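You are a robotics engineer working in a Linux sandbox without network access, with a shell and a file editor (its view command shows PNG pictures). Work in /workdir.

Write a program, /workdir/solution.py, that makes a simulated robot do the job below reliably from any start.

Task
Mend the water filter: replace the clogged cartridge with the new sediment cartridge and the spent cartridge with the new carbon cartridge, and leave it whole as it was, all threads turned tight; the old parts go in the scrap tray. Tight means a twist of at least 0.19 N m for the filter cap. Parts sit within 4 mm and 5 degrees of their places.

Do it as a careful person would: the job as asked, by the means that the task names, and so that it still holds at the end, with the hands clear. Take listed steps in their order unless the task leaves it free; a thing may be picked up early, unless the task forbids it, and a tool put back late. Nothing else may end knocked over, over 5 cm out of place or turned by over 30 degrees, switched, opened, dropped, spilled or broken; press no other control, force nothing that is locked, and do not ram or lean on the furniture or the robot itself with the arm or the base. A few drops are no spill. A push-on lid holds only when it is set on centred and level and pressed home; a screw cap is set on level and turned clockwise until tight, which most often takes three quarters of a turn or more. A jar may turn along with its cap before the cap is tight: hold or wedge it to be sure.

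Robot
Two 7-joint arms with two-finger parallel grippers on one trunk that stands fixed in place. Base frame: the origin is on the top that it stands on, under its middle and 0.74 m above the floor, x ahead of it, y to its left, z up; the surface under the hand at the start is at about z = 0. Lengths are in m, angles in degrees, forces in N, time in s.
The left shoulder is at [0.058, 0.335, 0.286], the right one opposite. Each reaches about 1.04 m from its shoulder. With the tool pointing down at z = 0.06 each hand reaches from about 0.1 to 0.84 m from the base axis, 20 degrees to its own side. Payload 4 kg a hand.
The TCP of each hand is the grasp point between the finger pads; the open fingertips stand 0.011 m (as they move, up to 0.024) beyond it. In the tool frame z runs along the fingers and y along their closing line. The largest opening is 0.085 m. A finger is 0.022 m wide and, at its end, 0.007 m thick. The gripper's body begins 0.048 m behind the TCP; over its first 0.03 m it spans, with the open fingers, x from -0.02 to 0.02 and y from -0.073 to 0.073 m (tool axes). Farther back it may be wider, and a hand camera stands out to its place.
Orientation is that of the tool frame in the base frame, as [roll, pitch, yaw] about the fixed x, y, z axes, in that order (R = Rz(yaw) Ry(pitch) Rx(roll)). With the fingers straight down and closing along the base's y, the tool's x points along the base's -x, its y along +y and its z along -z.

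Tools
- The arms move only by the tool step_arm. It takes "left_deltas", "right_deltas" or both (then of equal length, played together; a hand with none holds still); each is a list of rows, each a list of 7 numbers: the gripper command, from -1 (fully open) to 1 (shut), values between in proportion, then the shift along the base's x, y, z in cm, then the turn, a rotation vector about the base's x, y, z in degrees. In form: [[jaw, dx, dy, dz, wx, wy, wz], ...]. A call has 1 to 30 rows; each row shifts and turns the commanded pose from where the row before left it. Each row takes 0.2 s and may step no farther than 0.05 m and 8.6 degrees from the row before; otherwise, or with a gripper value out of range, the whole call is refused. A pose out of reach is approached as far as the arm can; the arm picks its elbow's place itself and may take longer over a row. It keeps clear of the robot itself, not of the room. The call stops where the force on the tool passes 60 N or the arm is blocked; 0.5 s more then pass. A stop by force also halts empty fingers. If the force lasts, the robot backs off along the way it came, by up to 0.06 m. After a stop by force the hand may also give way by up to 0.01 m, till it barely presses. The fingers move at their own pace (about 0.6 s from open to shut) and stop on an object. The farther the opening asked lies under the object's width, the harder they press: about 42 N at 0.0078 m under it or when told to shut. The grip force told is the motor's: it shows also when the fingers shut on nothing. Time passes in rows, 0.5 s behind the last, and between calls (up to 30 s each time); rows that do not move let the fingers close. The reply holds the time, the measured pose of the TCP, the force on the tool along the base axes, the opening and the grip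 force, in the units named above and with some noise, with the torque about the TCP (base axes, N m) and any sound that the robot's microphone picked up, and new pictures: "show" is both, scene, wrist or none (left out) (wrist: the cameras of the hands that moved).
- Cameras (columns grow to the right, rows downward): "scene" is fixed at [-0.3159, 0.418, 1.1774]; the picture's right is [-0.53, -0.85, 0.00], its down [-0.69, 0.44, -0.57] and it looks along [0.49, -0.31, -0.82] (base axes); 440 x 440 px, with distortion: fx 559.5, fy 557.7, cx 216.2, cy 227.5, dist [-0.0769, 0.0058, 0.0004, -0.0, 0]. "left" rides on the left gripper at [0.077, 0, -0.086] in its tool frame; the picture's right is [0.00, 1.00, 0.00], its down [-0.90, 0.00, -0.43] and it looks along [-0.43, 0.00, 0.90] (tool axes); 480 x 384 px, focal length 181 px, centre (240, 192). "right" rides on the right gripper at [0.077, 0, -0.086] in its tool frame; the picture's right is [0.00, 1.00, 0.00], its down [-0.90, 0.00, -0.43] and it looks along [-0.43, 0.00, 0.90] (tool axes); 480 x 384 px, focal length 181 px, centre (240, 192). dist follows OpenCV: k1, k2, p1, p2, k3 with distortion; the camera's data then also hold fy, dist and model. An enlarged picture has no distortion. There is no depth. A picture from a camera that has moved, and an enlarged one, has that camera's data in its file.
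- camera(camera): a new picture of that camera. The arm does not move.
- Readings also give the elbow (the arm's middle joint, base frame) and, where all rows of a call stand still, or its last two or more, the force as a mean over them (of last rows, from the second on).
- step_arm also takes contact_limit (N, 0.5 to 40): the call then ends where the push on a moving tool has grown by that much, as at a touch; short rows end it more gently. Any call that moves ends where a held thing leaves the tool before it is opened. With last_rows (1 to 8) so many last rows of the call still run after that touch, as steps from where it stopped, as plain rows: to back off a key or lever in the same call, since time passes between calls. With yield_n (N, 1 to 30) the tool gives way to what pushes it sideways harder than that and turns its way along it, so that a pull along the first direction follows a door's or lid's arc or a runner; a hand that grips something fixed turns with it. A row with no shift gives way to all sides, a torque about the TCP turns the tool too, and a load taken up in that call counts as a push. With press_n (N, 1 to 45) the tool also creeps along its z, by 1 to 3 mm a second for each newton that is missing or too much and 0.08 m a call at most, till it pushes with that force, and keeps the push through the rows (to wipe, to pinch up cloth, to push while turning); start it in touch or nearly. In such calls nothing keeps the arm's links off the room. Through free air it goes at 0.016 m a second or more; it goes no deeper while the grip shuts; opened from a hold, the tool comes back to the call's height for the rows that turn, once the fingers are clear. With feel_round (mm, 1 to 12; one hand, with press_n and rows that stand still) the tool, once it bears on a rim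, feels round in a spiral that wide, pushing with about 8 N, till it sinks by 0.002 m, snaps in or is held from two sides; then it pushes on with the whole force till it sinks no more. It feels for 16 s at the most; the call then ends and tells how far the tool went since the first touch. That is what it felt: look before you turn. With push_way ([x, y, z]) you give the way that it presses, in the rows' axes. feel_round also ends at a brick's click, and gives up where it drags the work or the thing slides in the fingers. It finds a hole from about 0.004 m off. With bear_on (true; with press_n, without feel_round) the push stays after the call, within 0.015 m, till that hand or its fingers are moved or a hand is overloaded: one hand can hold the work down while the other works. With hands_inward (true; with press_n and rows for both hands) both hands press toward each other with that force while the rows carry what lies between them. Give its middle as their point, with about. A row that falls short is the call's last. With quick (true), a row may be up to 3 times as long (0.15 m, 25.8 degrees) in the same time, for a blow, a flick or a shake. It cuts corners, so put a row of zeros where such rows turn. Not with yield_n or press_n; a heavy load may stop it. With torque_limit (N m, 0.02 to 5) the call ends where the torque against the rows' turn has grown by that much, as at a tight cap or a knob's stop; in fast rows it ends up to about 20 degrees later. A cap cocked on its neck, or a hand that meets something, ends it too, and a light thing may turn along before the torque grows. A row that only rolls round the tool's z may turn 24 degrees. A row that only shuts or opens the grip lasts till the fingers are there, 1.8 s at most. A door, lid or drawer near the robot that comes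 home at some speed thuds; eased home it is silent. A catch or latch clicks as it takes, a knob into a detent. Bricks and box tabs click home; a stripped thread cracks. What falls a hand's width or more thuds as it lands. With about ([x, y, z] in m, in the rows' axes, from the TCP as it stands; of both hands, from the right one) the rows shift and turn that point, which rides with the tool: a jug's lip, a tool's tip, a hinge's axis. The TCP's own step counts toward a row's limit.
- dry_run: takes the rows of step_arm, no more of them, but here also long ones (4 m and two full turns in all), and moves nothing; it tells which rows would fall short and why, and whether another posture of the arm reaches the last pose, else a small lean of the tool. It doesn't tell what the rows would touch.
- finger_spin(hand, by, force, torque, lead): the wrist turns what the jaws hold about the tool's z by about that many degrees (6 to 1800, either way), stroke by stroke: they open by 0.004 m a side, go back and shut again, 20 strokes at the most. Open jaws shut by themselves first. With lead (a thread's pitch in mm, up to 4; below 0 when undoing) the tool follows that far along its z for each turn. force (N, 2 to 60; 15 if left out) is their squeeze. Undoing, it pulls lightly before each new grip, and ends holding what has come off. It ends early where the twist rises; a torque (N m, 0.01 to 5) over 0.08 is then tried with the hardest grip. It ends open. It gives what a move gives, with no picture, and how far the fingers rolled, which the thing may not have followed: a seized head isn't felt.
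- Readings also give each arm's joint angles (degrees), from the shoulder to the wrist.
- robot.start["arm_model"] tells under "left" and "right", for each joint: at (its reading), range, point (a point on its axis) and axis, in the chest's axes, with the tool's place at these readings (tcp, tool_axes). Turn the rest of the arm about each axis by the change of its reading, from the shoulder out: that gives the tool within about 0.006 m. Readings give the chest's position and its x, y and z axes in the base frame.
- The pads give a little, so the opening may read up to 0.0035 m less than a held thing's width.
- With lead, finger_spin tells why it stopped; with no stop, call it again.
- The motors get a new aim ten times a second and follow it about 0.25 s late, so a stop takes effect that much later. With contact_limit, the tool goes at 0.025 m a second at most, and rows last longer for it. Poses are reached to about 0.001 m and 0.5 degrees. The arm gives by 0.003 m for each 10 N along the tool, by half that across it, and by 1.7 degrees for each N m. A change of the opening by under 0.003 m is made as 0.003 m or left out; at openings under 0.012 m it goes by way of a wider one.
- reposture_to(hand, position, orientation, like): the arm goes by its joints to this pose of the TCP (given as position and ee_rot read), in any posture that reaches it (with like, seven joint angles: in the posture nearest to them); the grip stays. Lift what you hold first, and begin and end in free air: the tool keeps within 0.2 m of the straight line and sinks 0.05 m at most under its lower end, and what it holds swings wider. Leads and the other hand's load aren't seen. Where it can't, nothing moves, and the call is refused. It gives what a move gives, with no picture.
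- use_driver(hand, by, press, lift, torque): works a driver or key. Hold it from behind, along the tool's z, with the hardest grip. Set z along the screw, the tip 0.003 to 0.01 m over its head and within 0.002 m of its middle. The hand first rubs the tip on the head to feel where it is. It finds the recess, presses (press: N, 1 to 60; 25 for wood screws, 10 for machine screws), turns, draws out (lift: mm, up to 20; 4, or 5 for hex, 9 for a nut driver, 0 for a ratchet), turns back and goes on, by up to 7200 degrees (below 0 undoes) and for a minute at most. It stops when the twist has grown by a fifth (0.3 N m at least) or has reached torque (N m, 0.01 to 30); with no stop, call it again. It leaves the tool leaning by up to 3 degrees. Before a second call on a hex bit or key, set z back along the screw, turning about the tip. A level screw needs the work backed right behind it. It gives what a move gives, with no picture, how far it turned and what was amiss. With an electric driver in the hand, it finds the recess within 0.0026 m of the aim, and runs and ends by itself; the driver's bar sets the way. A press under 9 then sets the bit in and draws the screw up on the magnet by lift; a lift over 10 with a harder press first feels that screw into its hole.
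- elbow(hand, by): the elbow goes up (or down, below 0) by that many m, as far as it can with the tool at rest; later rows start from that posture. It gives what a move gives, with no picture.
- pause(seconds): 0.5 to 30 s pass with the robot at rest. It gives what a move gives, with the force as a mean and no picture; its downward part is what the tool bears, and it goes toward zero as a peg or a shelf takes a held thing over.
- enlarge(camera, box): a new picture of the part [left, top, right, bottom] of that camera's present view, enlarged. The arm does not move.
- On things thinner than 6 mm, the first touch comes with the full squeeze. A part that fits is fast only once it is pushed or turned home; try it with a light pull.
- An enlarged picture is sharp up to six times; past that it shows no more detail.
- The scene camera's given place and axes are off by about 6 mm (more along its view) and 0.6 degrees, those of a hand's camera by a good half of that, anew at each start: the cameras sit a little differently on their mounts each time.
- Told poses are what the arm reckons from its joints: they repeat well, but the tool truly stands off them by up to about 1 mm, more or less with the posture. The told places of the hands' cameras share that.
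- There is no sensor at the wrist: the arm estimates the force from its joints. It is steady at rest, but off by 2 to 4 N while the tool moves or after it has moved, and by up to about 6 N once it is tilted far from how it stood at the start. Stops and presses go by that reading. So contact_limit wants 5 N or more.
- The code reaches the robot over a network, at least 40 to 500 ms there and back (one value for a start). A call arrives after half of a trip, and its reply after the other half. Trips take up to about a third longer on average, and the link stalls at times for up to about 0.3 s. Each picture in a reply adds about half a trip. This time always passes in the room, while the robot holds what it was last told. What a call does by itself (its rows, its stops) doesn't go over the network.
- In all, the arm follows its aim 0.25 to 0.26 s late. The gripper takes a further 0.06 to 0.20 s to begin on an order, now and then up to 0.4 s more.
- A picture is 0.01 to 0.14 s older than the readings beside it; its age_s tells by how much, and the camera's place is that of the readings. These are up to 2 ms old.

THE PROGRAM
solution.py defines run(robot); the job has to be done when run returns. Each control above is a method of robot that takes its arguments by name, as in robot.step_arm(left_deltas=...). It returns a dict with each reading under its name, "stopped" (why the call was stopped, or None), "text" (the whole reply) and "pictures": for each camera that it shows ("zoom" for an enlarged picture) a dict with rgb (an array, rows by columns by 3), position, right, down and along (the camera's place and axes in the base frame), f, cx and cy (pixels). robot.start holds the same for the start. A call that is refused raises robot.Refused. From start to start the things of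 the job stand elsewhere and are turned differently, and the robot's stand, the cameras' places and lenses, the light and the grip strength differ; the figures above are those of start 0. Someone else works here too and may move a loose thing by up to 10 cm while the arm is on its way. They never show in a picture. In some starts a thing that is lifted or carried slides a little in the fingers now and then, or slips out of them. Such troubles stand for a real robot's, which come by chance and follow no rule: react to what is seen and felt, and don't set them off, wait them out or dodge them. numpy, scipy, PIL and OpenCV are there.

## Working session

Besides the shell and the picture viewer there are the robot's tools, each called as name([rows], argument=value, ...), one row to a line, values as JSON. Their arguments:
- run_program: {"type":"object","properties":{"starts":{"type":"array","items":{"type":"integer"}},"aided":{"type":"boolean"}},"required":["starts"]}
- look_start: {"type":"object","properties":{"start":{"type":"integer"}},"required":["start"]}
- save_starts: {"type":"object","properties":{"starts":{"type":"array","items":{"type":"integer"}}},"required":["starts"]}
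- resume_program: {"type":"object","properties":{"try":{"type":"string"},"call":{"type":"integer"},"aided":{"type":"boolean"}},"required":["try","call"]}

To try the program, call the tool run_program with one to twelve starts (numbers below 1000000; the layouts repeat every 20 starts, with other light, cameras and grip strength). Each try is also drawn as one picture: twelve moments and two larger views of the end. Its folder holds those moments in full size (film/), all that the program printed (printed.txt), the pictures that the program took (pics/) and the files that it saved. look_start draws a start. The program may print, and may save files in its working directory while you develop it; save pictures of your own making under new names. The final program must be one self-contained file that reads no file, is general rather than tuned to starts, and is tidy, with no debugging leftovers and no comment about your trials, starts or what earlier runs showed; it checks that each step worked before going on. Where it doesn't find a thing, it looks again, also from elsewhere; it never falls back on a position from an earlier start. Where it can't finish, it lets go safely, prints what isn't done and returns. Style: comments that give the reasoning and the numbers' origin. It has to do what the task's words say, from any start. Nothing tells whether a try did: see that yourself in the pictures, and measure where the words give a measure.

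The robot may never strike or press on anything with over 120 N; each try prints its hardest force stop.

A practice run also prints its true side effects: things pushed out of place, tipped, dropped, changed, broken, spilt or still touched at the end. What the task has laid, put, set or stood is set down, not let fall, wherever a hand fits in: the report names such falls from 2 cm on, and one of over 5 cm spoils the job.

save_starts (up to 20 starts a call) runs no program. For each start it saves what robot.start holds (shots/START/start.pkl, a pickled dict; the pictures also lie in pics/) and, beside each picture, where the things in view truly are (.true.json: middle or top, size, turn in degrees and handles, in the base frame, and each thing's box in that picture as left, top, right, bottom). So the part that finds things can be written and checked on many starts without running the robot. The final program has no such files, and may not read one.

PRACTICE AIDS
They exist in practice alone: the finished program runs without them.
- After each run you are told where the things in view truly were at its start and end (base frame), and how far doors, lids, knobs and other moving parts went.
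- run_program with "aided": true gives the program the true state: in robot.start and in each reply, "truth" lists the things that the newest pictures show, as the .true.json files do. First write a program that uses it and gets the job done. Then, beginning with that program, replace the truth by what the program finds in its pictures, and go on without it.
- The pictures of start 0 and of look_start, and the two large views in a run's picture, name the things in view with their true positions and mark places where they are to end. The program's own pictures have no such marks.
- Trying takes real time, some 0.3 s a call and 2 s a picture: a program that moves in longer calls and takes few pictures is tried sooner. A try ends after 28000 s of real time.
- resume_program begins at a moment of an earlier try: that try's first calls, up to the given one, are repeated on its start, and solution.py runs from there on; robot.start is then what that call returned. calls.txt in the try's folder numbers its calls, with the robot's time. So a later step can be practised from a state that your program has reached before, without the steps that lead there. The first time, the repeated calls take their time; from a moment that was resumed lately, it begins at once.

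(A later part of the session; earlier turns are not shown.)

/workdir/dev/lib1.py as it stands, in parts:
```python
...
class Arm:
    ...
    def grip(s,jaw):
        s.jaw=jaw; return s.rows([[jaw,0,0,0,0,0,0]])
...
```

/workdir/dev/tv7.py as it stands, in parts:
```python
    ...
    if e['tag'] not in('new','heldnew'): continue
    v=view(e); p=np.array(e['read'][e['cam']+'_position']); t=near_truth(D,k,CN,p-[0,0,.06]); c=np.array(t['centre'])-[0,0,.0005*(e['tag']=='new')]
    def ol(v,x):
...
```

```bash
cd /workdir && cat > src/a_vision.py <<'E'
"""Mends the water filter in the order of its leaflet: caps off, old cartridges out, new ones in, caps on.

The parts are all cylinders of known size. Each is found by its colours in a wide picture of a hand camera and then
measured by its edges in an enlarged one. Every step starts from where its part is seen to be, so a step that goes
wrong (a thing moved, slid or slipped) is simply taken again. Lengths are in m, angles in degrees, forces in N.
"""
from collections import namedtuple

import cv2
import numpy as np
from scipy.optimize import least_squares
from scipy.spatial.transform import Rotation

UP = np.array([0.0, 0.0, 1.0])

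# Sizes of the product, measured in pictures. Heights are over the table.
CAP_RADIUS, CAP_LENGTH, CAP_BEVEL = 0.029, 0.046, 0.003
CARTRIDGE_RADIUS, CARTRIDGE_LENGTH, CARTRIDGE_BEVEL = 0.0195, 0.125, 0.0013
HOLE_RADIUS, END_PIECE = 0.0059, 0.008      # a cartridge's hole, and the length of its coloured ends
BEVEL_STEEPNESS = 4 / 3                     # a bevel's height over its width
PLATE_HALF, PLATE_TOP, PLATE_AHEAD = np.array([0.064, 0.114]), 0.031, 0.010
HOUSINGS = np.array([[0, 0.058, 0], [0, -0.058, 0]])    # from their common middle
BORE_RADIUS, NECK_RADIUS, NECK_TOP = 0.0222, 0.0237, 0.135
COLLAR_RADIUS, COLLAR_TOP, COLLAR_HALF = 0.029, 0.123, 0.002
SEATED = 0.1005                             # middle of a cartridge on its seat
SEATED_TOP = SEATED + CARTRIDGE_LENGTH / 2
PITCH, THREAD_TURNS = 0.003, 3
CAP_HOME = COLLAR_TOP + CAP_LENGTH / 2      # middle of a cap that is screwed down
CAP_SET_ON = CAP_HOME + PITCH * THREAD_TURNS
TRAY_HALF, TRAY_RIM, TRAY_FLOOR = np.array([0.095, 0.100]), 0.035, 0.004
LEAFLET_HALF, LEAFLET_TOP, LEAFLET_SLOPE = np.array([0.097, 0.210]), 0.265, 1.6

# Colours as (red over green, blue over green, lightness), in logarithms and relative to the table's wood in the
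# same picture: that takes out the light and the camera's cast.
COLOURS = {'wood': (0, 0, 0), 'white': (-0.19, 0.33, 0.15), 'grey': (-0.08, 0.27, -0.7), 'black': (-0.13, 0.29, -1.3),
           'blue': (-0.55, 0.77, -0.3), 'red': (0.76, 0.28, -0.35), 'green': (-1.0, -0.07, -0.3),
           'brown': (0.3, -0.16, -0.95), 'olive': (-0.36, 0.14, 0.0)}


# ---------------------------------------------------------------------------------------------------------- geometry

def unit(vector):
    return vector / np.maximum(np.linalg.norm(vector, axis=-1, keepdims=True), 1e-9)


def dot(a, b):
    return np.sum(a * b, -1, keepdims=True)


def turn(vector):
    """The rotation matrix of a rotation vector."""
    return Rotation.from_rotvec(vector, degrees=True).as_matrix()


def swing(start, end):
    """The shortest rotation vector that turns one unit vector into another."""
    axis = np.cross(start, end)
    return unit(axis) * np.degrees(np.arctan2(np.linalg.norm(axis), start @ end))


def bearing(vector):
    return np.degrees(np.arctan2(vector[1], vector[0]))


def wrapped(angle):
    return (angle + 180) % 360 - 180


def at_height(point, z):
    return np.array([point[0], point[1], z])


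def apart(a, b):
    """Distance as seen from above."""
    return np.linalg.norm(np.asarray(a)[..., :2] - np.asarray(b)[..., :2], axis=-1)


def grid(*ranges):
    """All combinations of the values, one to a row."""
    return np.stack(np.meshgrid(*ranges, indexing='ij'), -1).reshape(-1, len(ranges)).astype(float)


def span(half, step):
    """Values from -half to half, zero among them."""
    return np.linspace(-half, half, 2 * max(1, round(half / step)) + 1)


def border(half, z):
    """Points round a level rectangle, about 2 cm apart."""
    return np.vstack([grid(span(half[0], 0.02), [-half[1], half[1]], [z]),
                      grid([-half[0], half[0]], span(half[1], 0.02), [z])])


def arc(centre, axis, first, radius, angles):
    """Points and tangents on circles; the angles are in radians from the direction `first`."""
    spoke = np.cos(angles) * first + np.sin(angles) * np.cross(axis, first)
    points = centre + radius * spoke
    return points, np.broadcast_to(np.cross(axis, spoke), points.shape)


def ring(centre, axis, radius, count):
    first = unit(np.cross(axis, [0.36, 0.48, 0.8]))      # any direction that is not a part's axis
    return arc(centre, axis, first, radius, np.linspace(0, 2 * np.pi, count, endpoint=False)[:, None])


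def joined(curves):
    return tuple(np.concatenate(column, axis=-2) for column in zip(*curves))


def silhouette(eye, centre, axis, radius, half, count, bevels=(0, 0)):
    """Points and tangents round the outline that cylinders show to the eye. The bevels are those of top and foot."""
    height = dot(eye - centre, axis)
    across = eye - centre - height * axis
    graze = np.arccos(radius / np.maximum(np.linalg.norm(across, axis=-1, keepdims=True), 1.001 * radius))
    share = np.linspace(-0.92, 0.92, count)[:, None]
    curves = []
    for end, bevel in zip((1, -1), bevels):
        # Where the end face shows, its far rim is the outline, otherwise its near rim.
        face_seen = end * height > half
        middle = centre + end * (half - BEVEL_STEEPNESS * bevel) * axis
        angles = np.where(face_seen, np.pi + share * (np.pi - graze), share * graze)
        points, tangents = arc(middle, axis, unit(across), radius, angles)
        spokes = (points - middle) / radius
        bevel_seen = dot(BEVEL_STEEPNESS * spokes + end * axis, eye - points) > 0
        curves.append((points + (bevel_seen != face_seen) * bevel * (BEVEL_STEEPNESS * end * axis - spokes), tangents))
    for side in (1, -1):
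        points = arc(centre + share[::2] * half * axis, axis, unit(across), radius, side * graze)[0]
        curves.append((points, np.broadcast_to(axis, points.shape)))
    return joined(curves)


def gaps(spheres, columns):
    """How far each sphere (x, y, z, radius) is from the nearest upright column (x, y, radius, foot, top)."""
    beside = apart(spheres[:, None], columns) - columns[:, 2]
    above = spheres[:, None, 2] - columns[:, 4]
    return np.hypot(np.maximum(beside, 0), np.maximum(above, 0)).min(1) - spheres[:, 3]


# ---------------------------------------------------------------------------------------------------------- pictures

class View:
    """One picture of a hand camera, with the place that it was taken from."""

    def __init__(self, picture, mount, opening):
        self.picture = picture
        self.rgb = cv2.GaussianBlur(picture['rgb'].astype(np.float32), (0, 0), 0.8)
        self.middle = np.array([picture['cx'], picture['cy']]) - 0.5     # pixels are counted by their middles
        self.told_axes = np.array([picture[key] for key in ('right', 'down', 'along')]).T
        # `mount` is the camera's own shift and turn from the place that is told.
        self.eye = picture['position'] + self.told_axes @ mount[:3]
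        self.axes = self.told_axes @ turn(mount[3:])
        rows, columns = np.indices(self.rgb.shape[:2])
        right, down = (columns - self.middle[0]) / picture['f'], (rows - self.middle[1]) / picture['f']
        # The fingertips are 0.125 m off and show from a slope of 0.18 down, the palm from 0.71; 8 mm for the mount.
        self.past_hand = (down < 0.1) | (down < 0.64) & (np.abs(right) < (opening / 2 - 0.008) / 0.125)
        self.clear = self.past_hand.astype(np.uint8)
        self.labels = None

    def project(self, points):
        local = (points - self.eye) @ self.axes
        return local[..., :2] / np.maximum(local[..., 2:], 0.01) * self.picture['f'] + self.middle

    def pixel_size(self, points):
        return max((points.reshape(-1, 3).mean(0) - self.eye) @ self.axes[:, 2], 0.01) / self.picture['f']

    def cover(self, columns, margin):
        """From now on, what these columns (x, y, radius, foot, top) hide counts as out of sight."""
        self.clear = self.past_hand.astype(np.uint8)
        spokes = ring(np.zeros(3), UP, 1, 16)[0] * (columns[:, None, 2:3] + margin)
        rims = np.hstack([columns[:, None, [0, 1, end]] + spokes for end in (3, 4)])
        for rim in np.round(self.project(rims)).astype(np.int32):
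            cv2.fillConvexPoly(self.clear, cv2.convexHull(rim), 0)

    def sample(self, image, pixels):
        """The image's values at these pixels, and 1 where they are in sight."""
        height, width = self.clear.shape
        columns, rows = np.moveaxis(np.round(pixels).astype(int), -1, 0)
        inside = (columns >= 0) & (columns < width) & (rows >= 0) & (rows < height)
        index = np.clip(rows, 0, height - 1), np.clip(columns, 0, width - 1)
        return image[index], self.clear[index] * inside

    def tints(self):
        """Every pixel's colour in the terms of COLOURS."""
        red, green, blue = np.moveaxis(self.rgb + 1, -1, 0)
        # Wide limits round the hue of the wood, which fills much of any wide picture.
        woody = (red > 1.15 * green) & (red < 1.65 * green) & (red > 1.5 * blue) & (red < 4 * blue) & (red > 50)
        wood = np.median(self.rgb[woody] if woody.any() else self.rgb.reshape(-1, 3), axis=0)
        red, green, blue = np.moveaxis(np.log((self.rgb + 8) / (wood + 8)), -1, 0)   # 8 calms the grain in the dark
        return np.stack([red - green, blue - green, (red + green + blue) / 3], -1)

    def share(self, colours, points):
        """For each set of points: the share of those in sight that has one of the colours, and the share in sight."""
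        if self.labels is None:
            # Shadows change the lightness, so it counts less than the hue.
            misses = (self.tints()[..., None, :] - np.array(list(COLOURS.values()))) * [1, 1, 0.3]
            self.labels = np.sum(misses ** 2, -1).argmin(-1)
        labels, seen = self.sample(self.labels, self.project(points))
        hits = np.array([name in colours for name in COLOURS])[labels] * seen
        return hits.sum(-1) / np.maximum(seen.sum(-1), 1), seen.mean(-1)

    def normals(self, points, tangents):
        return unit(self.project(points + 1e-4 * tangents) - self.project(points))[..., ::-1] * [1, -1]

    def sharpest(self, points, tangents):
        """Which of these outlines have the clearest change across them, judged over three widths."""
        pixels, normals, best = self.project(points), self.normals(points, tangents), set()
        for width in (0.0005, 0.0012, 0.0025):
            step = normals * max(1.5, width / self.pixel_size(points))
            inner, inner_seen = self.sample(self.rgb, pixels - step)
            outer, outer_seen = self.sample(self.rgb, pixels + step)
            change = np.linalg.norm(outer - inner, axis=-1) / (np.linalg.norm(outer + inner, axis=-1) / 2 + 20)
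            # Strong edges count no more than fair ones, and a hidden point as a faint one.
            best.add(np.where(inner_seen & outer_seen, np.tanh(change / 0.12), 0.25).mean(-1).argmax())
        return sorted(best)

    def edges(self, points, tangents, reach):
        """The sharpest edge within reach of each point: its pixel, its normal and a weight (0 if hidden or faint)."""
        pixels, normals = self.project(points), self.normals(points, tangents)
        steps = span(max(2.0, reach / self.pixel_size(points)) + 1.5, 0.5)
        line = (pixels[:, None] + steps[:, None] * normals[:, None]).astype(np.float32)
        profile = cv2.remap(self.rgb, line[..., 0], line[..., 1], cv2.INTER_LINEAR, borderMode=cv2.BORDER_REPLICATE)
        slope = np.linalg.norm(profile[:, 4:] - profile[:, :-4], axis=-1)
        peak = slope[:, 1:-1].argmax(1) + 1
        before, best, after = (slope[np.arange(len(peak)), peak + shift] for shift in (-1, 0, 1))
        between = np.clip((before - after) / 2 / np.minimum(before - 2 * best + after, -1e-6), -1, 1)
        found = pixels + (steps[peak + 2] + between * (steps[1] - steps[0]))[:, None] * normals
        # The grain alone makes slopes of up to about 3 grey levels.
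        return found, normals, np.clip((best - 3) / 8, 0, 1) * self.sample(self.rgb, pixels)[1]

    def fit(self, outline, centres, axes, shift, tilt=0.0):
        """Lays outline(eye, centre, axis) on the picture's edges. It starts from the likeliest of the given poses,
        from which it may be off by about `shift` (along x, y and z) and `tilt`.

        Returns the share of the outline in sight that has an edge right under it, the centre and the axis."""
        centres, axes = np.broadcast_arrays(centres, axes)
        spread = np.array([*shift, tilt, tilt, tilt])
        size = self.pixel_size(centres)
        noise = max(0.0002 / size, 0.6)     # in pixels: the sizes are known to 0.2 mm, an edge to 0.6 pixels

        def settle(start):
            def pose(numbers):
                return centres[start] + (numbers * spread)[:3], turn((numbers * spread)[3:]) @ axes[start]

            def misses(numbers):
                return dot(self.project(outline(self.eye, *pose(numbers))[0]) - found, normals)[:, 0] / noise

            numbers = np.zeros(6)
            for reach in (0.002, 0.0012, 0.0007, 0.0004):
                found, normals, weights = self.edges(*outline(self.eye, *pose(numbers)), reach)
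                # An edge far off the outline belongs to something else; arcsinh lets it count less.
                numbers = least_squares(lambda x: np.append(weights * np.arcsinh(misses(x)), x), numbers, max_nfev=8).x
            points, tangents = outline(self.eye, *pose(numbers))
            found, normals, weights = self.edges(points, tangents, max(0.0012, 4 * size))
            seen = max(self.sample(self.rgb, self.project(points))[1].sum(), len(points) / 3)
            return np.sum((np.abs(misses(numbers)) < 2.5) & (weights > 0.2)) / seen, *pose(numbers)

        starts = self.sharpest(*outline(self.eye, centres[:, None], axes[:, None]))
        return max(map(settle, starts), key=lambda result: result[0])


# ------------------------------------------------------------------------------------------------------------ things

class Part:
    """A cap or a cartridge. Its axis points to its top, which is a cap's closed end."""

    def __init__(self, name, colours, housing=None):
        self.name, self.colours, self.housing = name, colours, housing
        self.is_cap = name.endswith('cap')
        self.radius = CAP_RADIUS if self.is_cap else CARTRIDGE_RADIUS
        self.half = (CAP_LENGTH if self.is_cap else CARTRIDGE_LENGTH) / 2
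        self.centre, self.axis = None, UP
        self.lost = True        # then `centre` is only where it was last

    def top_outline(self, eye, centre, axis):
        """The edges at its top: a cap's face or a cartridge's hole, and the band round that end."""
        if self.is_cap:
            inner, band, bevel = CAP_RADIUS - CAP_BEVEL, BEVEL_STEEPNESS * CAP_BEVEL, CAP_BEVEL
        else:
            inner, band, bevel = HOLE_RADIUS, END_PIECE, CARTRIDGE_BEVEL
            axis = axis * np.sign(dot(eye - centre, axis))     # both ends are alike: take the nearer
        band_centre = centre + (self.half - band / 2) * axis
        return joined([ring(centre + self.half * axis, axis, inner, 32),
                       silhouette(eye, band_centre, axis, self.radius, band / 2, 15, (bevel, 0))])

    def outline(self, eye, centre, axis):
        bevels = (CAP_BEVEL, 0) if self.is_cap else (CARTRIDGE_BEVEL, CARTRIDGE_BEVEL)
        return joined([self.top_outline(eye, centre, axis),
                       silhouette(eye, centre, axis, self.radius, self.half, 21, bevels)])

    def likeness(self, view, centres, axes, margin=0.005):
        """How well each pose has the part's colours just inside its outline and none just outside: up to 1, and
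        nan where too little of it is in sight."""
        def share(change):
            return view.share(self.colours, silhouette(view.eye, centres[..., None, :], axes[..., None, :],
                                                       self.radius + change, self.half + change, 9)[0])
        (core, seen), (inside, _), (outside, seen_outside) = share(-self.radius / 2), share(-margin), share(margin)
        return np.where((seen > 0.55) & (seen_outside > 0.4), (core + inside) / 2 - outside, np.nan)

    def search(self, view, centres, axes):
        """The best of these poses by its colours, improved nearby: (likeness, centre, axis)."""
        centres, axes = np.broadcast_arrays(centres, axes)
        spine = centres[:, None] + self.half * np.array([[0.6], [0], [-0.6]]) * axes[:, None]
        likely = view.share(self.colours, spine)[0] > 0.5
        if not likely.any():
            return 0, centres[0], axes[0]
        centres, axes = centres[likely], axes[likely]
        best = np.nan_to_num(self.likeness(view, centres, axes, 0.006)).argmax()
        steps = grid(span(0.008, 0.002), span(0.008, 0.002), [0] if axes[best, 2] > 0.99 else span(9, 3))
        centres, axes = centres[best] + steps * [1, 1, 0], turn(steps * UP) @ axes[best]
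        best = np.nan_to_num(self.likeness(view, centres, axes, 0.002)).argmax()
        return np.nan_to_num(self.likeness(view, centres[best], axes[best])), centres[best], axes[best]

    def columns(self):
        """The room that it takes, slice by slice."""
        count = 3 if self.is_cap else 7
        rise = self.half / count * abs(self.axis[2]) + self.radius * np.linalg.norm(self.axis[:2])
        middles = self.centre + np.outer(np.linspace(-1, 1, count) * self.half * (1 - 1 / count), self.axis)
        return np.array([[x, y, self.radius, z - rise, z + rise] for x, y, z in middles])


def mouth_outline(eye, foot, axis):
    """The edges at the top of an open housing."""
    return joined([ring(foot + NECK_TOP * axis, axis, BORE_RADIUS, 32),
                   ring(foot + NECK_TOP * axis, axis, NECK_RADIUS, 32),
                   silhouette(eye, foot + (COLLAR_TOP - COLLAR_HALF) * axis, axis, COLLAR_RADIUS, COLLAR_HALF, 17)])


class Fixture:
    """The filter, the tray or the leaflet: something that stands on the table at a pose (x, y, yaw).

    `shape` is the room that it takes, as columns. `inside` are points that show its colours, `outside` points
    beside it that do not. `turns` are the yaws at which it is looked for at first."""

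    def __init__(self, name, colours, shape, inside, outside, turns):
        self.name, self.colours, self.shape, self.turns = name, colours, shape, turns
        self.inside, self.outside = inside, outside
        self.pose = None

    def placed(self, points, poses=None):
        """Its own points in the base frame, for its present pose or for each of the given ones."""
        poses = self.pose if poses is None else poses
        return points @ np.swapaxes(turn(poses * UP), -1, -2) + (poses * [1, 1, 0])[..., None, :]

    def own(self, points):
        """Points of the base frame in its own."""
        return (points - at_height(self.pose, 0)) @ turn(self.pose * UP)

    def likeness(self, view, poses):
        inside, seen = view.share(self.colours, self.placed(self.inside, poses))
        outside, seen_outside = view.share(self.colours, self.placed(self.outside, poses))
        return np.where((seen > 0.6) & (seen_outside > 0.6), inside - outside, np.nan)

    def search(self, view, poses):
        """The best of these poses by its colours, improved nearby: (likeness, pose)."""
        pose = poses[np.nan_to_num(self.likeness(view, poses)).argmax()]
        poses = pose + grid(span(0.024, 0.003), span(0.024, 0.003), span(8, 2))
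        scores = np.nan_to_num(self.likeness(view, poses))
        return scores.max(), poses[scores >= scores.max() - 0.02].mean(0)

    def columns(self):
        return np.column_stack([self.placed(self.shape[:, :3] * [1, 1, 0])[:, :2], self.shape[:, 2:]])


def slab(half, top):
    """Columns that fill a rectangle."""
    return grid(span(half[0] - 0.01, 0.02), span(half[1] - 0.01, 0.02), [0.014], [0], [top])


def make_filter():
    """Its origin lies between the housings; x points to the tap and y to the inlet."""
    ahead = np.array([PLATE_AHEAD, 0, 0])
    housings = grid([0], HOUSINGS[:, 1], [COLLAR_RADIUS], [0], [CAP_SET_ON + CAP_LENGTH / 2])
    tap = grid([0.056, 0.075, 0.095, 0.112], [0], [0.012], [0], [0.115])
    inlet = [[PLATE_AHEAD, 0.125, 0.012, 0, 0.025]]
    shape = np.vstack([slab(PLATE_HALF, PLATE_TOP) + [*ahead, 0, 0], housings, tap, inlet])
    return Fixture('filter', ('white', 'blue'), shape, border(PLATE_HALF - 0.008, PLATE_TOP) + ahead,
                   border(PLATE_HALF + 0.016, PLATE_TOP / 2) + ahead, range(-90, 90, 10))


def make_tray():
    rim = np.array([[x, y, 0.008, 0, TRAY_RIM] for x, y, _ in border(TRAY_HALF - 0.003, 0)])
    return Fixture('tray', ('red',), rim, border(TRAY_HALF - 0.010, TRAY_RIM), border(TRAY_HALF + 0.016, TRAY_RIM / 2),
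                   range(-40, 50, 10))


def make_leaflet():
    """It faces along its own -x and leans back from its foot."""
    def face(depths, ys):
        return np.array([[depth - LEAFLET_HALF[0], y, max(0, depth) * LEAFLET_SLOPE] for depth, y in grid(depths, ys)])
    shape = slab(LEAFLET_HALF, 0)
    shape[:, 4] = np.minimum((shape[:, 0] + LEAFLET_HALF[0] + 0.01) * LEAFLET_SLOPE, LEAFLET_TOP)
    depths, width = np.linspace(0.01, 0.09, 8), LEAFLET_HALF[1]
    inside = np.vstack([face([0.01], span(width - 0.01, 0.02)), face(depths, [0.01 - width, width - 0.01])])
    outside = np.vstack([face([-0.012], span(width, 0.02)), face(depths, [-0.015 - width, width + 0.015])])
    return Fixture('leaflet', ('white',), shape, inside, outside, range(-60, 70, 10))


E
cat > src/b_arm.py <<'E'
# -------------------------------------------------------------------------------------------------------------- arms

WIDE_OPEN = 0.085
FINGER_REACH = 0.0255       # how far under the TCP the shut fingers' corners come, at any lean up to 45 degrees
UPPER_ARM, FOREARM, HAND = 0.4208, 0.3146, 0.3095       # from the arm model: shoulder, elbow, wrist, TCP
FINGERS_DOWN = np.diag([1.0, -1.0, -1.0])               # the camera is then on the side of +x

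Pose = namedtuple('Pose', 'position axes')


class Trouble(Exception):
    """A step has not gone as it should."""


def raised(pose, by):
    return Pose(pose.position + by * UP, pose.axes)


def tool_axes(yaw, lean=0):
    """Fingers down, with the camera toward `yaw`. A lean tips the wrist toward the camera's side."""
    return turn(yaw * UP) @ turn([0, lean, 0]) @ FINGERS_DOWN


def yaw_and_lean(axes):
    """Splits tool axes into a yaw and a rotation vector that is applied before it."""
    lean = swing(-UP, axes[:, 2])
    yaw = bearing(turn(-lean) @ axes[:, 0])
    return yaw, turn(-yaw * UP) @ lean


def hand_spheres(pose, opening):
    """The hand as spheres (x, y, z, radius); the first two are the fingertips."""
    half = opening / 2
    pairs = [(0, half + 0.004, 0.010, 0.013), (0, half + 0.012, -0.015, 0.016), (0, 0.036 + half / 2.5, -0.048, 0.022),
             (0, 0.048, -0.072, 0.025), (0.083, 0.024, -0.098, 0.028)]
    spheres = np.array([(x, side * y, z, radius) for x, y, z, radius in pairs for side in (1, -1)]
                       + [(0.045, 0, -0.115, 0.03), (0, 0, -0.085, 0.04)]
                       + [(0, 0, -z, 0.048) for z in np.arange(0.13, HAND + 0.02, 0.045)])
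    return np.column_stack([pose.position + spheres[:, :3] @ pose.axes.T, spheres[:, 3]])


class Arm:
    """One arm with its hand and camera.

    The rows of a call are steps from the commanded pose, which is not told, so it is kept here as `aim`."""

    def __init__(self, robot, side):
        self.robot, self.side = robot, side
        self.sign = 1 if side == 'left' else -1
        self.shoulder = np.array([0.058, 0.335 * self.sign, 0.286])
        self.mount, self.calibrated = np.zeros(6), False
        self.asked_opening = WIDE_OPEN
        self.held, self.grip = None, None       # the part in the hand, and its (centre, axis) in the tool's frame
        self.note(robot.start)
        self.aim = self.pose

    def note(self, reply):
        axes = Rotation.from_euler('xyz', reply[self.side + '_ee_rot'], degrees=True).as_matrix()
        self.pose = Pose(np.array(reply[self.side + '_position']), axes)
        self.opening = reply[self.side + '_opening']
        self.wrist_roll = -self.sign * reply[self.side + '_joint angles'][6]
        if self.held:
            part = self.held
            part.centre, part.axis = self.pose.position + axes @ self.grip[0], axes @ self.grip[1]
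            if not self.grips(part) or 'left the tool' in (reply['stopped'] or ''):
                self.held, self.aim, part.lost = None, self.pose, True
                raise Trouble(f'the {part.name} slipped out of the fingers')

    def grips(self, part):
        return abs(self.opening + 0.001 - 2 * part.radius) < 0.004     # the pads give by up to 3.5 mm

    def hold(self, part):
        """Takes it that the part rides with the hand from its present place on."""
        self.held = part
        self.grip = (part.centre - self.pose.position) @ self.pose.axes, part.axis @ self.pose.axes

    def placing(self, centre, axes):
        """The pose with these axes that has the held part's middle at `centre`."""
        return Pose(centre - axes @ self.grip[0], axes)

    def righted(self):
        """The axes nearest to the present ones that have the held part upright."""
        return turn(swing(self.aim.axes @ self.grip[1], UP)) @ self.aim.axes

    # What it can reach

    def posture(self, pose):
        """With the elbow up: how far the wrist is from the shoulder, how far it is bent and how far it is rolled."""
        reach = pose.position - HAND * pose.axes[:, 2] - self.shoulder
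        distance, way = np.linalg.norm(reach), unit(reach)
        along = (UPPER_ARM ** 2 - FOREARM ** 2 + distance ** 2) / (2 * distance)
        elbow = along * way + np.sqrt(max(UPPER_ARM ** 2 - along ** 2, 0)) * unit(UP - way[2] * way)
        forearm = unit(reach - elbow) @ pose.axes
        return distance, np.degrees(np.arccos(forearm[2])), bearing(forearm)

    def reaches(self, pose):
        """The joints allow 0.243 to 0.735 m, a bend of 117 and a roll of 175. The rest is margin, also because the
        arm sets its elbow as it likes. A wrist right over the shoulder would swing the whole arm round."""
        distance, bend, roll = self.posture(pose)
        beside = apart(pose.position - HAND * pose.axes[:, 2], self.shoulder)
        return 0.26 < distance < 0.705 and 15 < bend < 110 and abs(roll) < 125 and beside > 0.15

    def path(self, goal, step):
        """Poses from the aim to the goal. The wrist goes round the shoulder and rolls the way that its joint allows."""
        ends = self.aim, goal
        (yaw, lean), (last_yaw, last_lean) = (yaw_and_lean(end.axes) for end in ends)
        first, last = (end.position - HAND * end.axes[:, 2] - self.shoulder for end in ends)

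        def poses(yaw_change, count):
            for share in np.linspace(0, 1, count + 1):
                axes = turn((yaw + share * yaw_change) * UP) @ turn(lean + share * (last_lean - lean)) @ FINGERS_DOWN
                radius = (1 - share) * np.hypot(*first[:2]) + share * np.hypot(*last[:2])
                heading = bearing(first) + share * wrapped(bearing(last) - bearing(first))
                wrist = self.shoulder + turn(heading * UP) @ [radius, 0, 0]
                height = (1 - share) * self.aim.position[2] + share * goal.position[2]
                yield Pose(at_height(wrist + HAND * axes[:, 2], height), axes)

        def last_roll(yaw_change):
            rolls = np.unwrap([self.posture(pose)[2] for pose in poses(yaw_change, 16)], period=360)
            return abs(rolls[-1] + 360 * round((self.wrist_roll - rolls[0]) / 360))

        change = wrapped(last_yaw - yaw)
        if abs(change) > 10 or apart(*(end.position for end in ends)) > 0.05:
            change = min((change, change - 360, change + 360), key=last_roll)
        fine = np.array(self.rows(list(poses(change, 16))))
        # A row may turn 8.6 degrees.
        need = max(np.linalg.norm(fine[:, 1:4], axis=1).max() / 100 / step, np.linalg.norm(fine[:, 4:], axis=1).max() / 8)
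        return list(poses(change, max(1, int(np.ceil(16 * need)))))

    # Moving

    def rows(self, poses):
        jaw = 1 - 2 * self.asked_opening / WIDE_OPEN
        return [[jaw, *(100 * (to.position - at.position)).tolist(),
                 *Rotation.from_matrix(to.axes @ at.axes.T).as_rotvec(degrees=True).tolist()]
                for at, to in zip(poses, poses[1:])]

    def follow(self, poses, **options):
        """Goes from the first pose, which is the aim, through the others. Returns why it was stopped, or None."""
        for first in range(0, len(poses) - 1, 30):
            piece = poses[first:first + 31]
            reply = self.robot.step_arm(**{self.side + '_deltas': self.rows(piece)}, **options)
            self.aim = piece[-1]
            self.note(reply)
            stopped = reply['stopped']
            if stopped and 'on the row' not in stopped:
                self.aim = self.pose
            elif stopped or 'press_n' in options:
                # A touch and a press change only the height; the arm gives 0.3 mm for each newton.
                height = self.pose.position[2] - 0.0003 * options.get('press_n', 0)
                self.aim = Pose(at_height(self.aim.position, height), self.aim.axes)
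            if stopped:
                return stopped
        return None

    def arrived(self, goal):
        return (np.linalg.norm(self.pose.position - goal.position) < 0.004
                and np.linalg.norm(self.pose.axes - goal.axes) < 0.05)      # about 2 degrees

    def move(self, goal, step=0.03):
        """Through free air. A row that is out of reach falls short without a stop, so the arrival is checked."""
        for _ in range(2):
            poses = self.path(goal, step)
            stopped = self.follow(poses + poses[-1:])       # a row at rest lets it settle
            if stopped:
                raise Trouble(f'the {self.side} arm was stopped: {stopped}')
            # In free air the reading is the aim but for the joints' friction, which is under a millimetre.
            offset = self.pose.position - self.aim.position
            if np.linalg.norm(offset) < 0.0015 and self.arrived(goal):
                self.aim = Pose(self.aim.position + 0.3 * offset, self.aim.axes)
                return
            self.aim = self.pose
        if not self.arrived(goal):
            raise Trouble(f'the {self.side} arm did not reach its goal')

    def feel(self, distance, limit=6, step=0.004):
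        """Goes slowly up or down till it is held back. Tells whether it was. A limit under 5 N trips by itself."""
        goal = raised(self.aim, distance)
        count = int(np.ceil(abs(distance) / step))
        stopped = self.follow([raised(self.aim, by) for by in np.linspace(0, distance, count + 1)], contact_limit=limit)
        if not stopped and not self.arrived(goal):
            self.aim = self.pose
            raise Trouble(f'the {self.side} arm did not reach its goal')
        return bool(stopped)

    def roll(self, angle, pitch=0.0, **options):
        """Turns the upright tool anticlockwise as seen from above, rising by `pitch` a turn. A row may roll 24."""
        count = int(np.ceil(abs(angle) / 23.5))
        return self.follow([Pose(self.aim.position + pitch * by / 360 * UP, turn(by * UP) @ self.aim.axes)
                            for by in np.linspace(0, angle, count + 1)], **options)

    def open_to(self, opening):
        """0 is the full squeeze."""
        self.asked_opening = min(opening, WIDE_OPEN)
        self.follow([self.aim, self.aim])

    def command(self, name, **arguments):
        """One of the controls that move the arm by themselves."""
        reply = getattr(self.robot, name)(hand=self.side, **arguments)
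        self.note(reply)
        self.aim = self.pose
        return reply

    # Looking

    def view(self):
        return View(self.robot.camera(camera=self.side)['pictures'][self.side], self.mount, self.opening)

    def enlarge(self, wide, points):
        """An enlarged picture round these points of the present wide one, or None if they are mostly out of it."""
        pixels = wide.project(points)
        if wide.sample(wide.rgb, pixels)[0].size == 0 or np.mean(np.all((pixels > 0) & (pixels < [480, 384]), 1)) < 0.7:
            return None
        low, high = pixels.min(0), pixels.max(0)
        # The box has the picture's shape, 5 to 4; it gains nothing under a sixth of its size.
        half = np.array([5, 4]) * int(np.clip(np.ceil(np.max((high - low) / 2 / [5, 4])), 8, 48))
        middle = np.clip(np.round((low + high) / 2), half, [480, 384] - half).astype(int)
        reply = self.robot.enlarge(camera=self.side, box=[*(middle - half).tolist(), *(middle + half).tolist()])
        return View(reply['pictures']['zoom'], self.mount, self.opening)


E
```

```text
(no output)
```

```bash
cd /workdir && wc -l src/*.py && tail -5 src/b_arm.py && cat src/a_vision.py src/b_arm.py > /tmp/m.py && python3 /tmp/m.py && echo ok
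```

```text
  397 src/a_vision.py
  221 src/b_arm.py
  618 total
        middle = np.clip(np.round((low + high) / 2), half, [480, 384] - half).astype(int)
        reply = self.robot.enlarge(camera=self.side, box=[*(middle - half).tolist(), *(middle + half).tolist()])
        return View(reply['pictures']['zoom'], self.mount, self.opening)


ok
```

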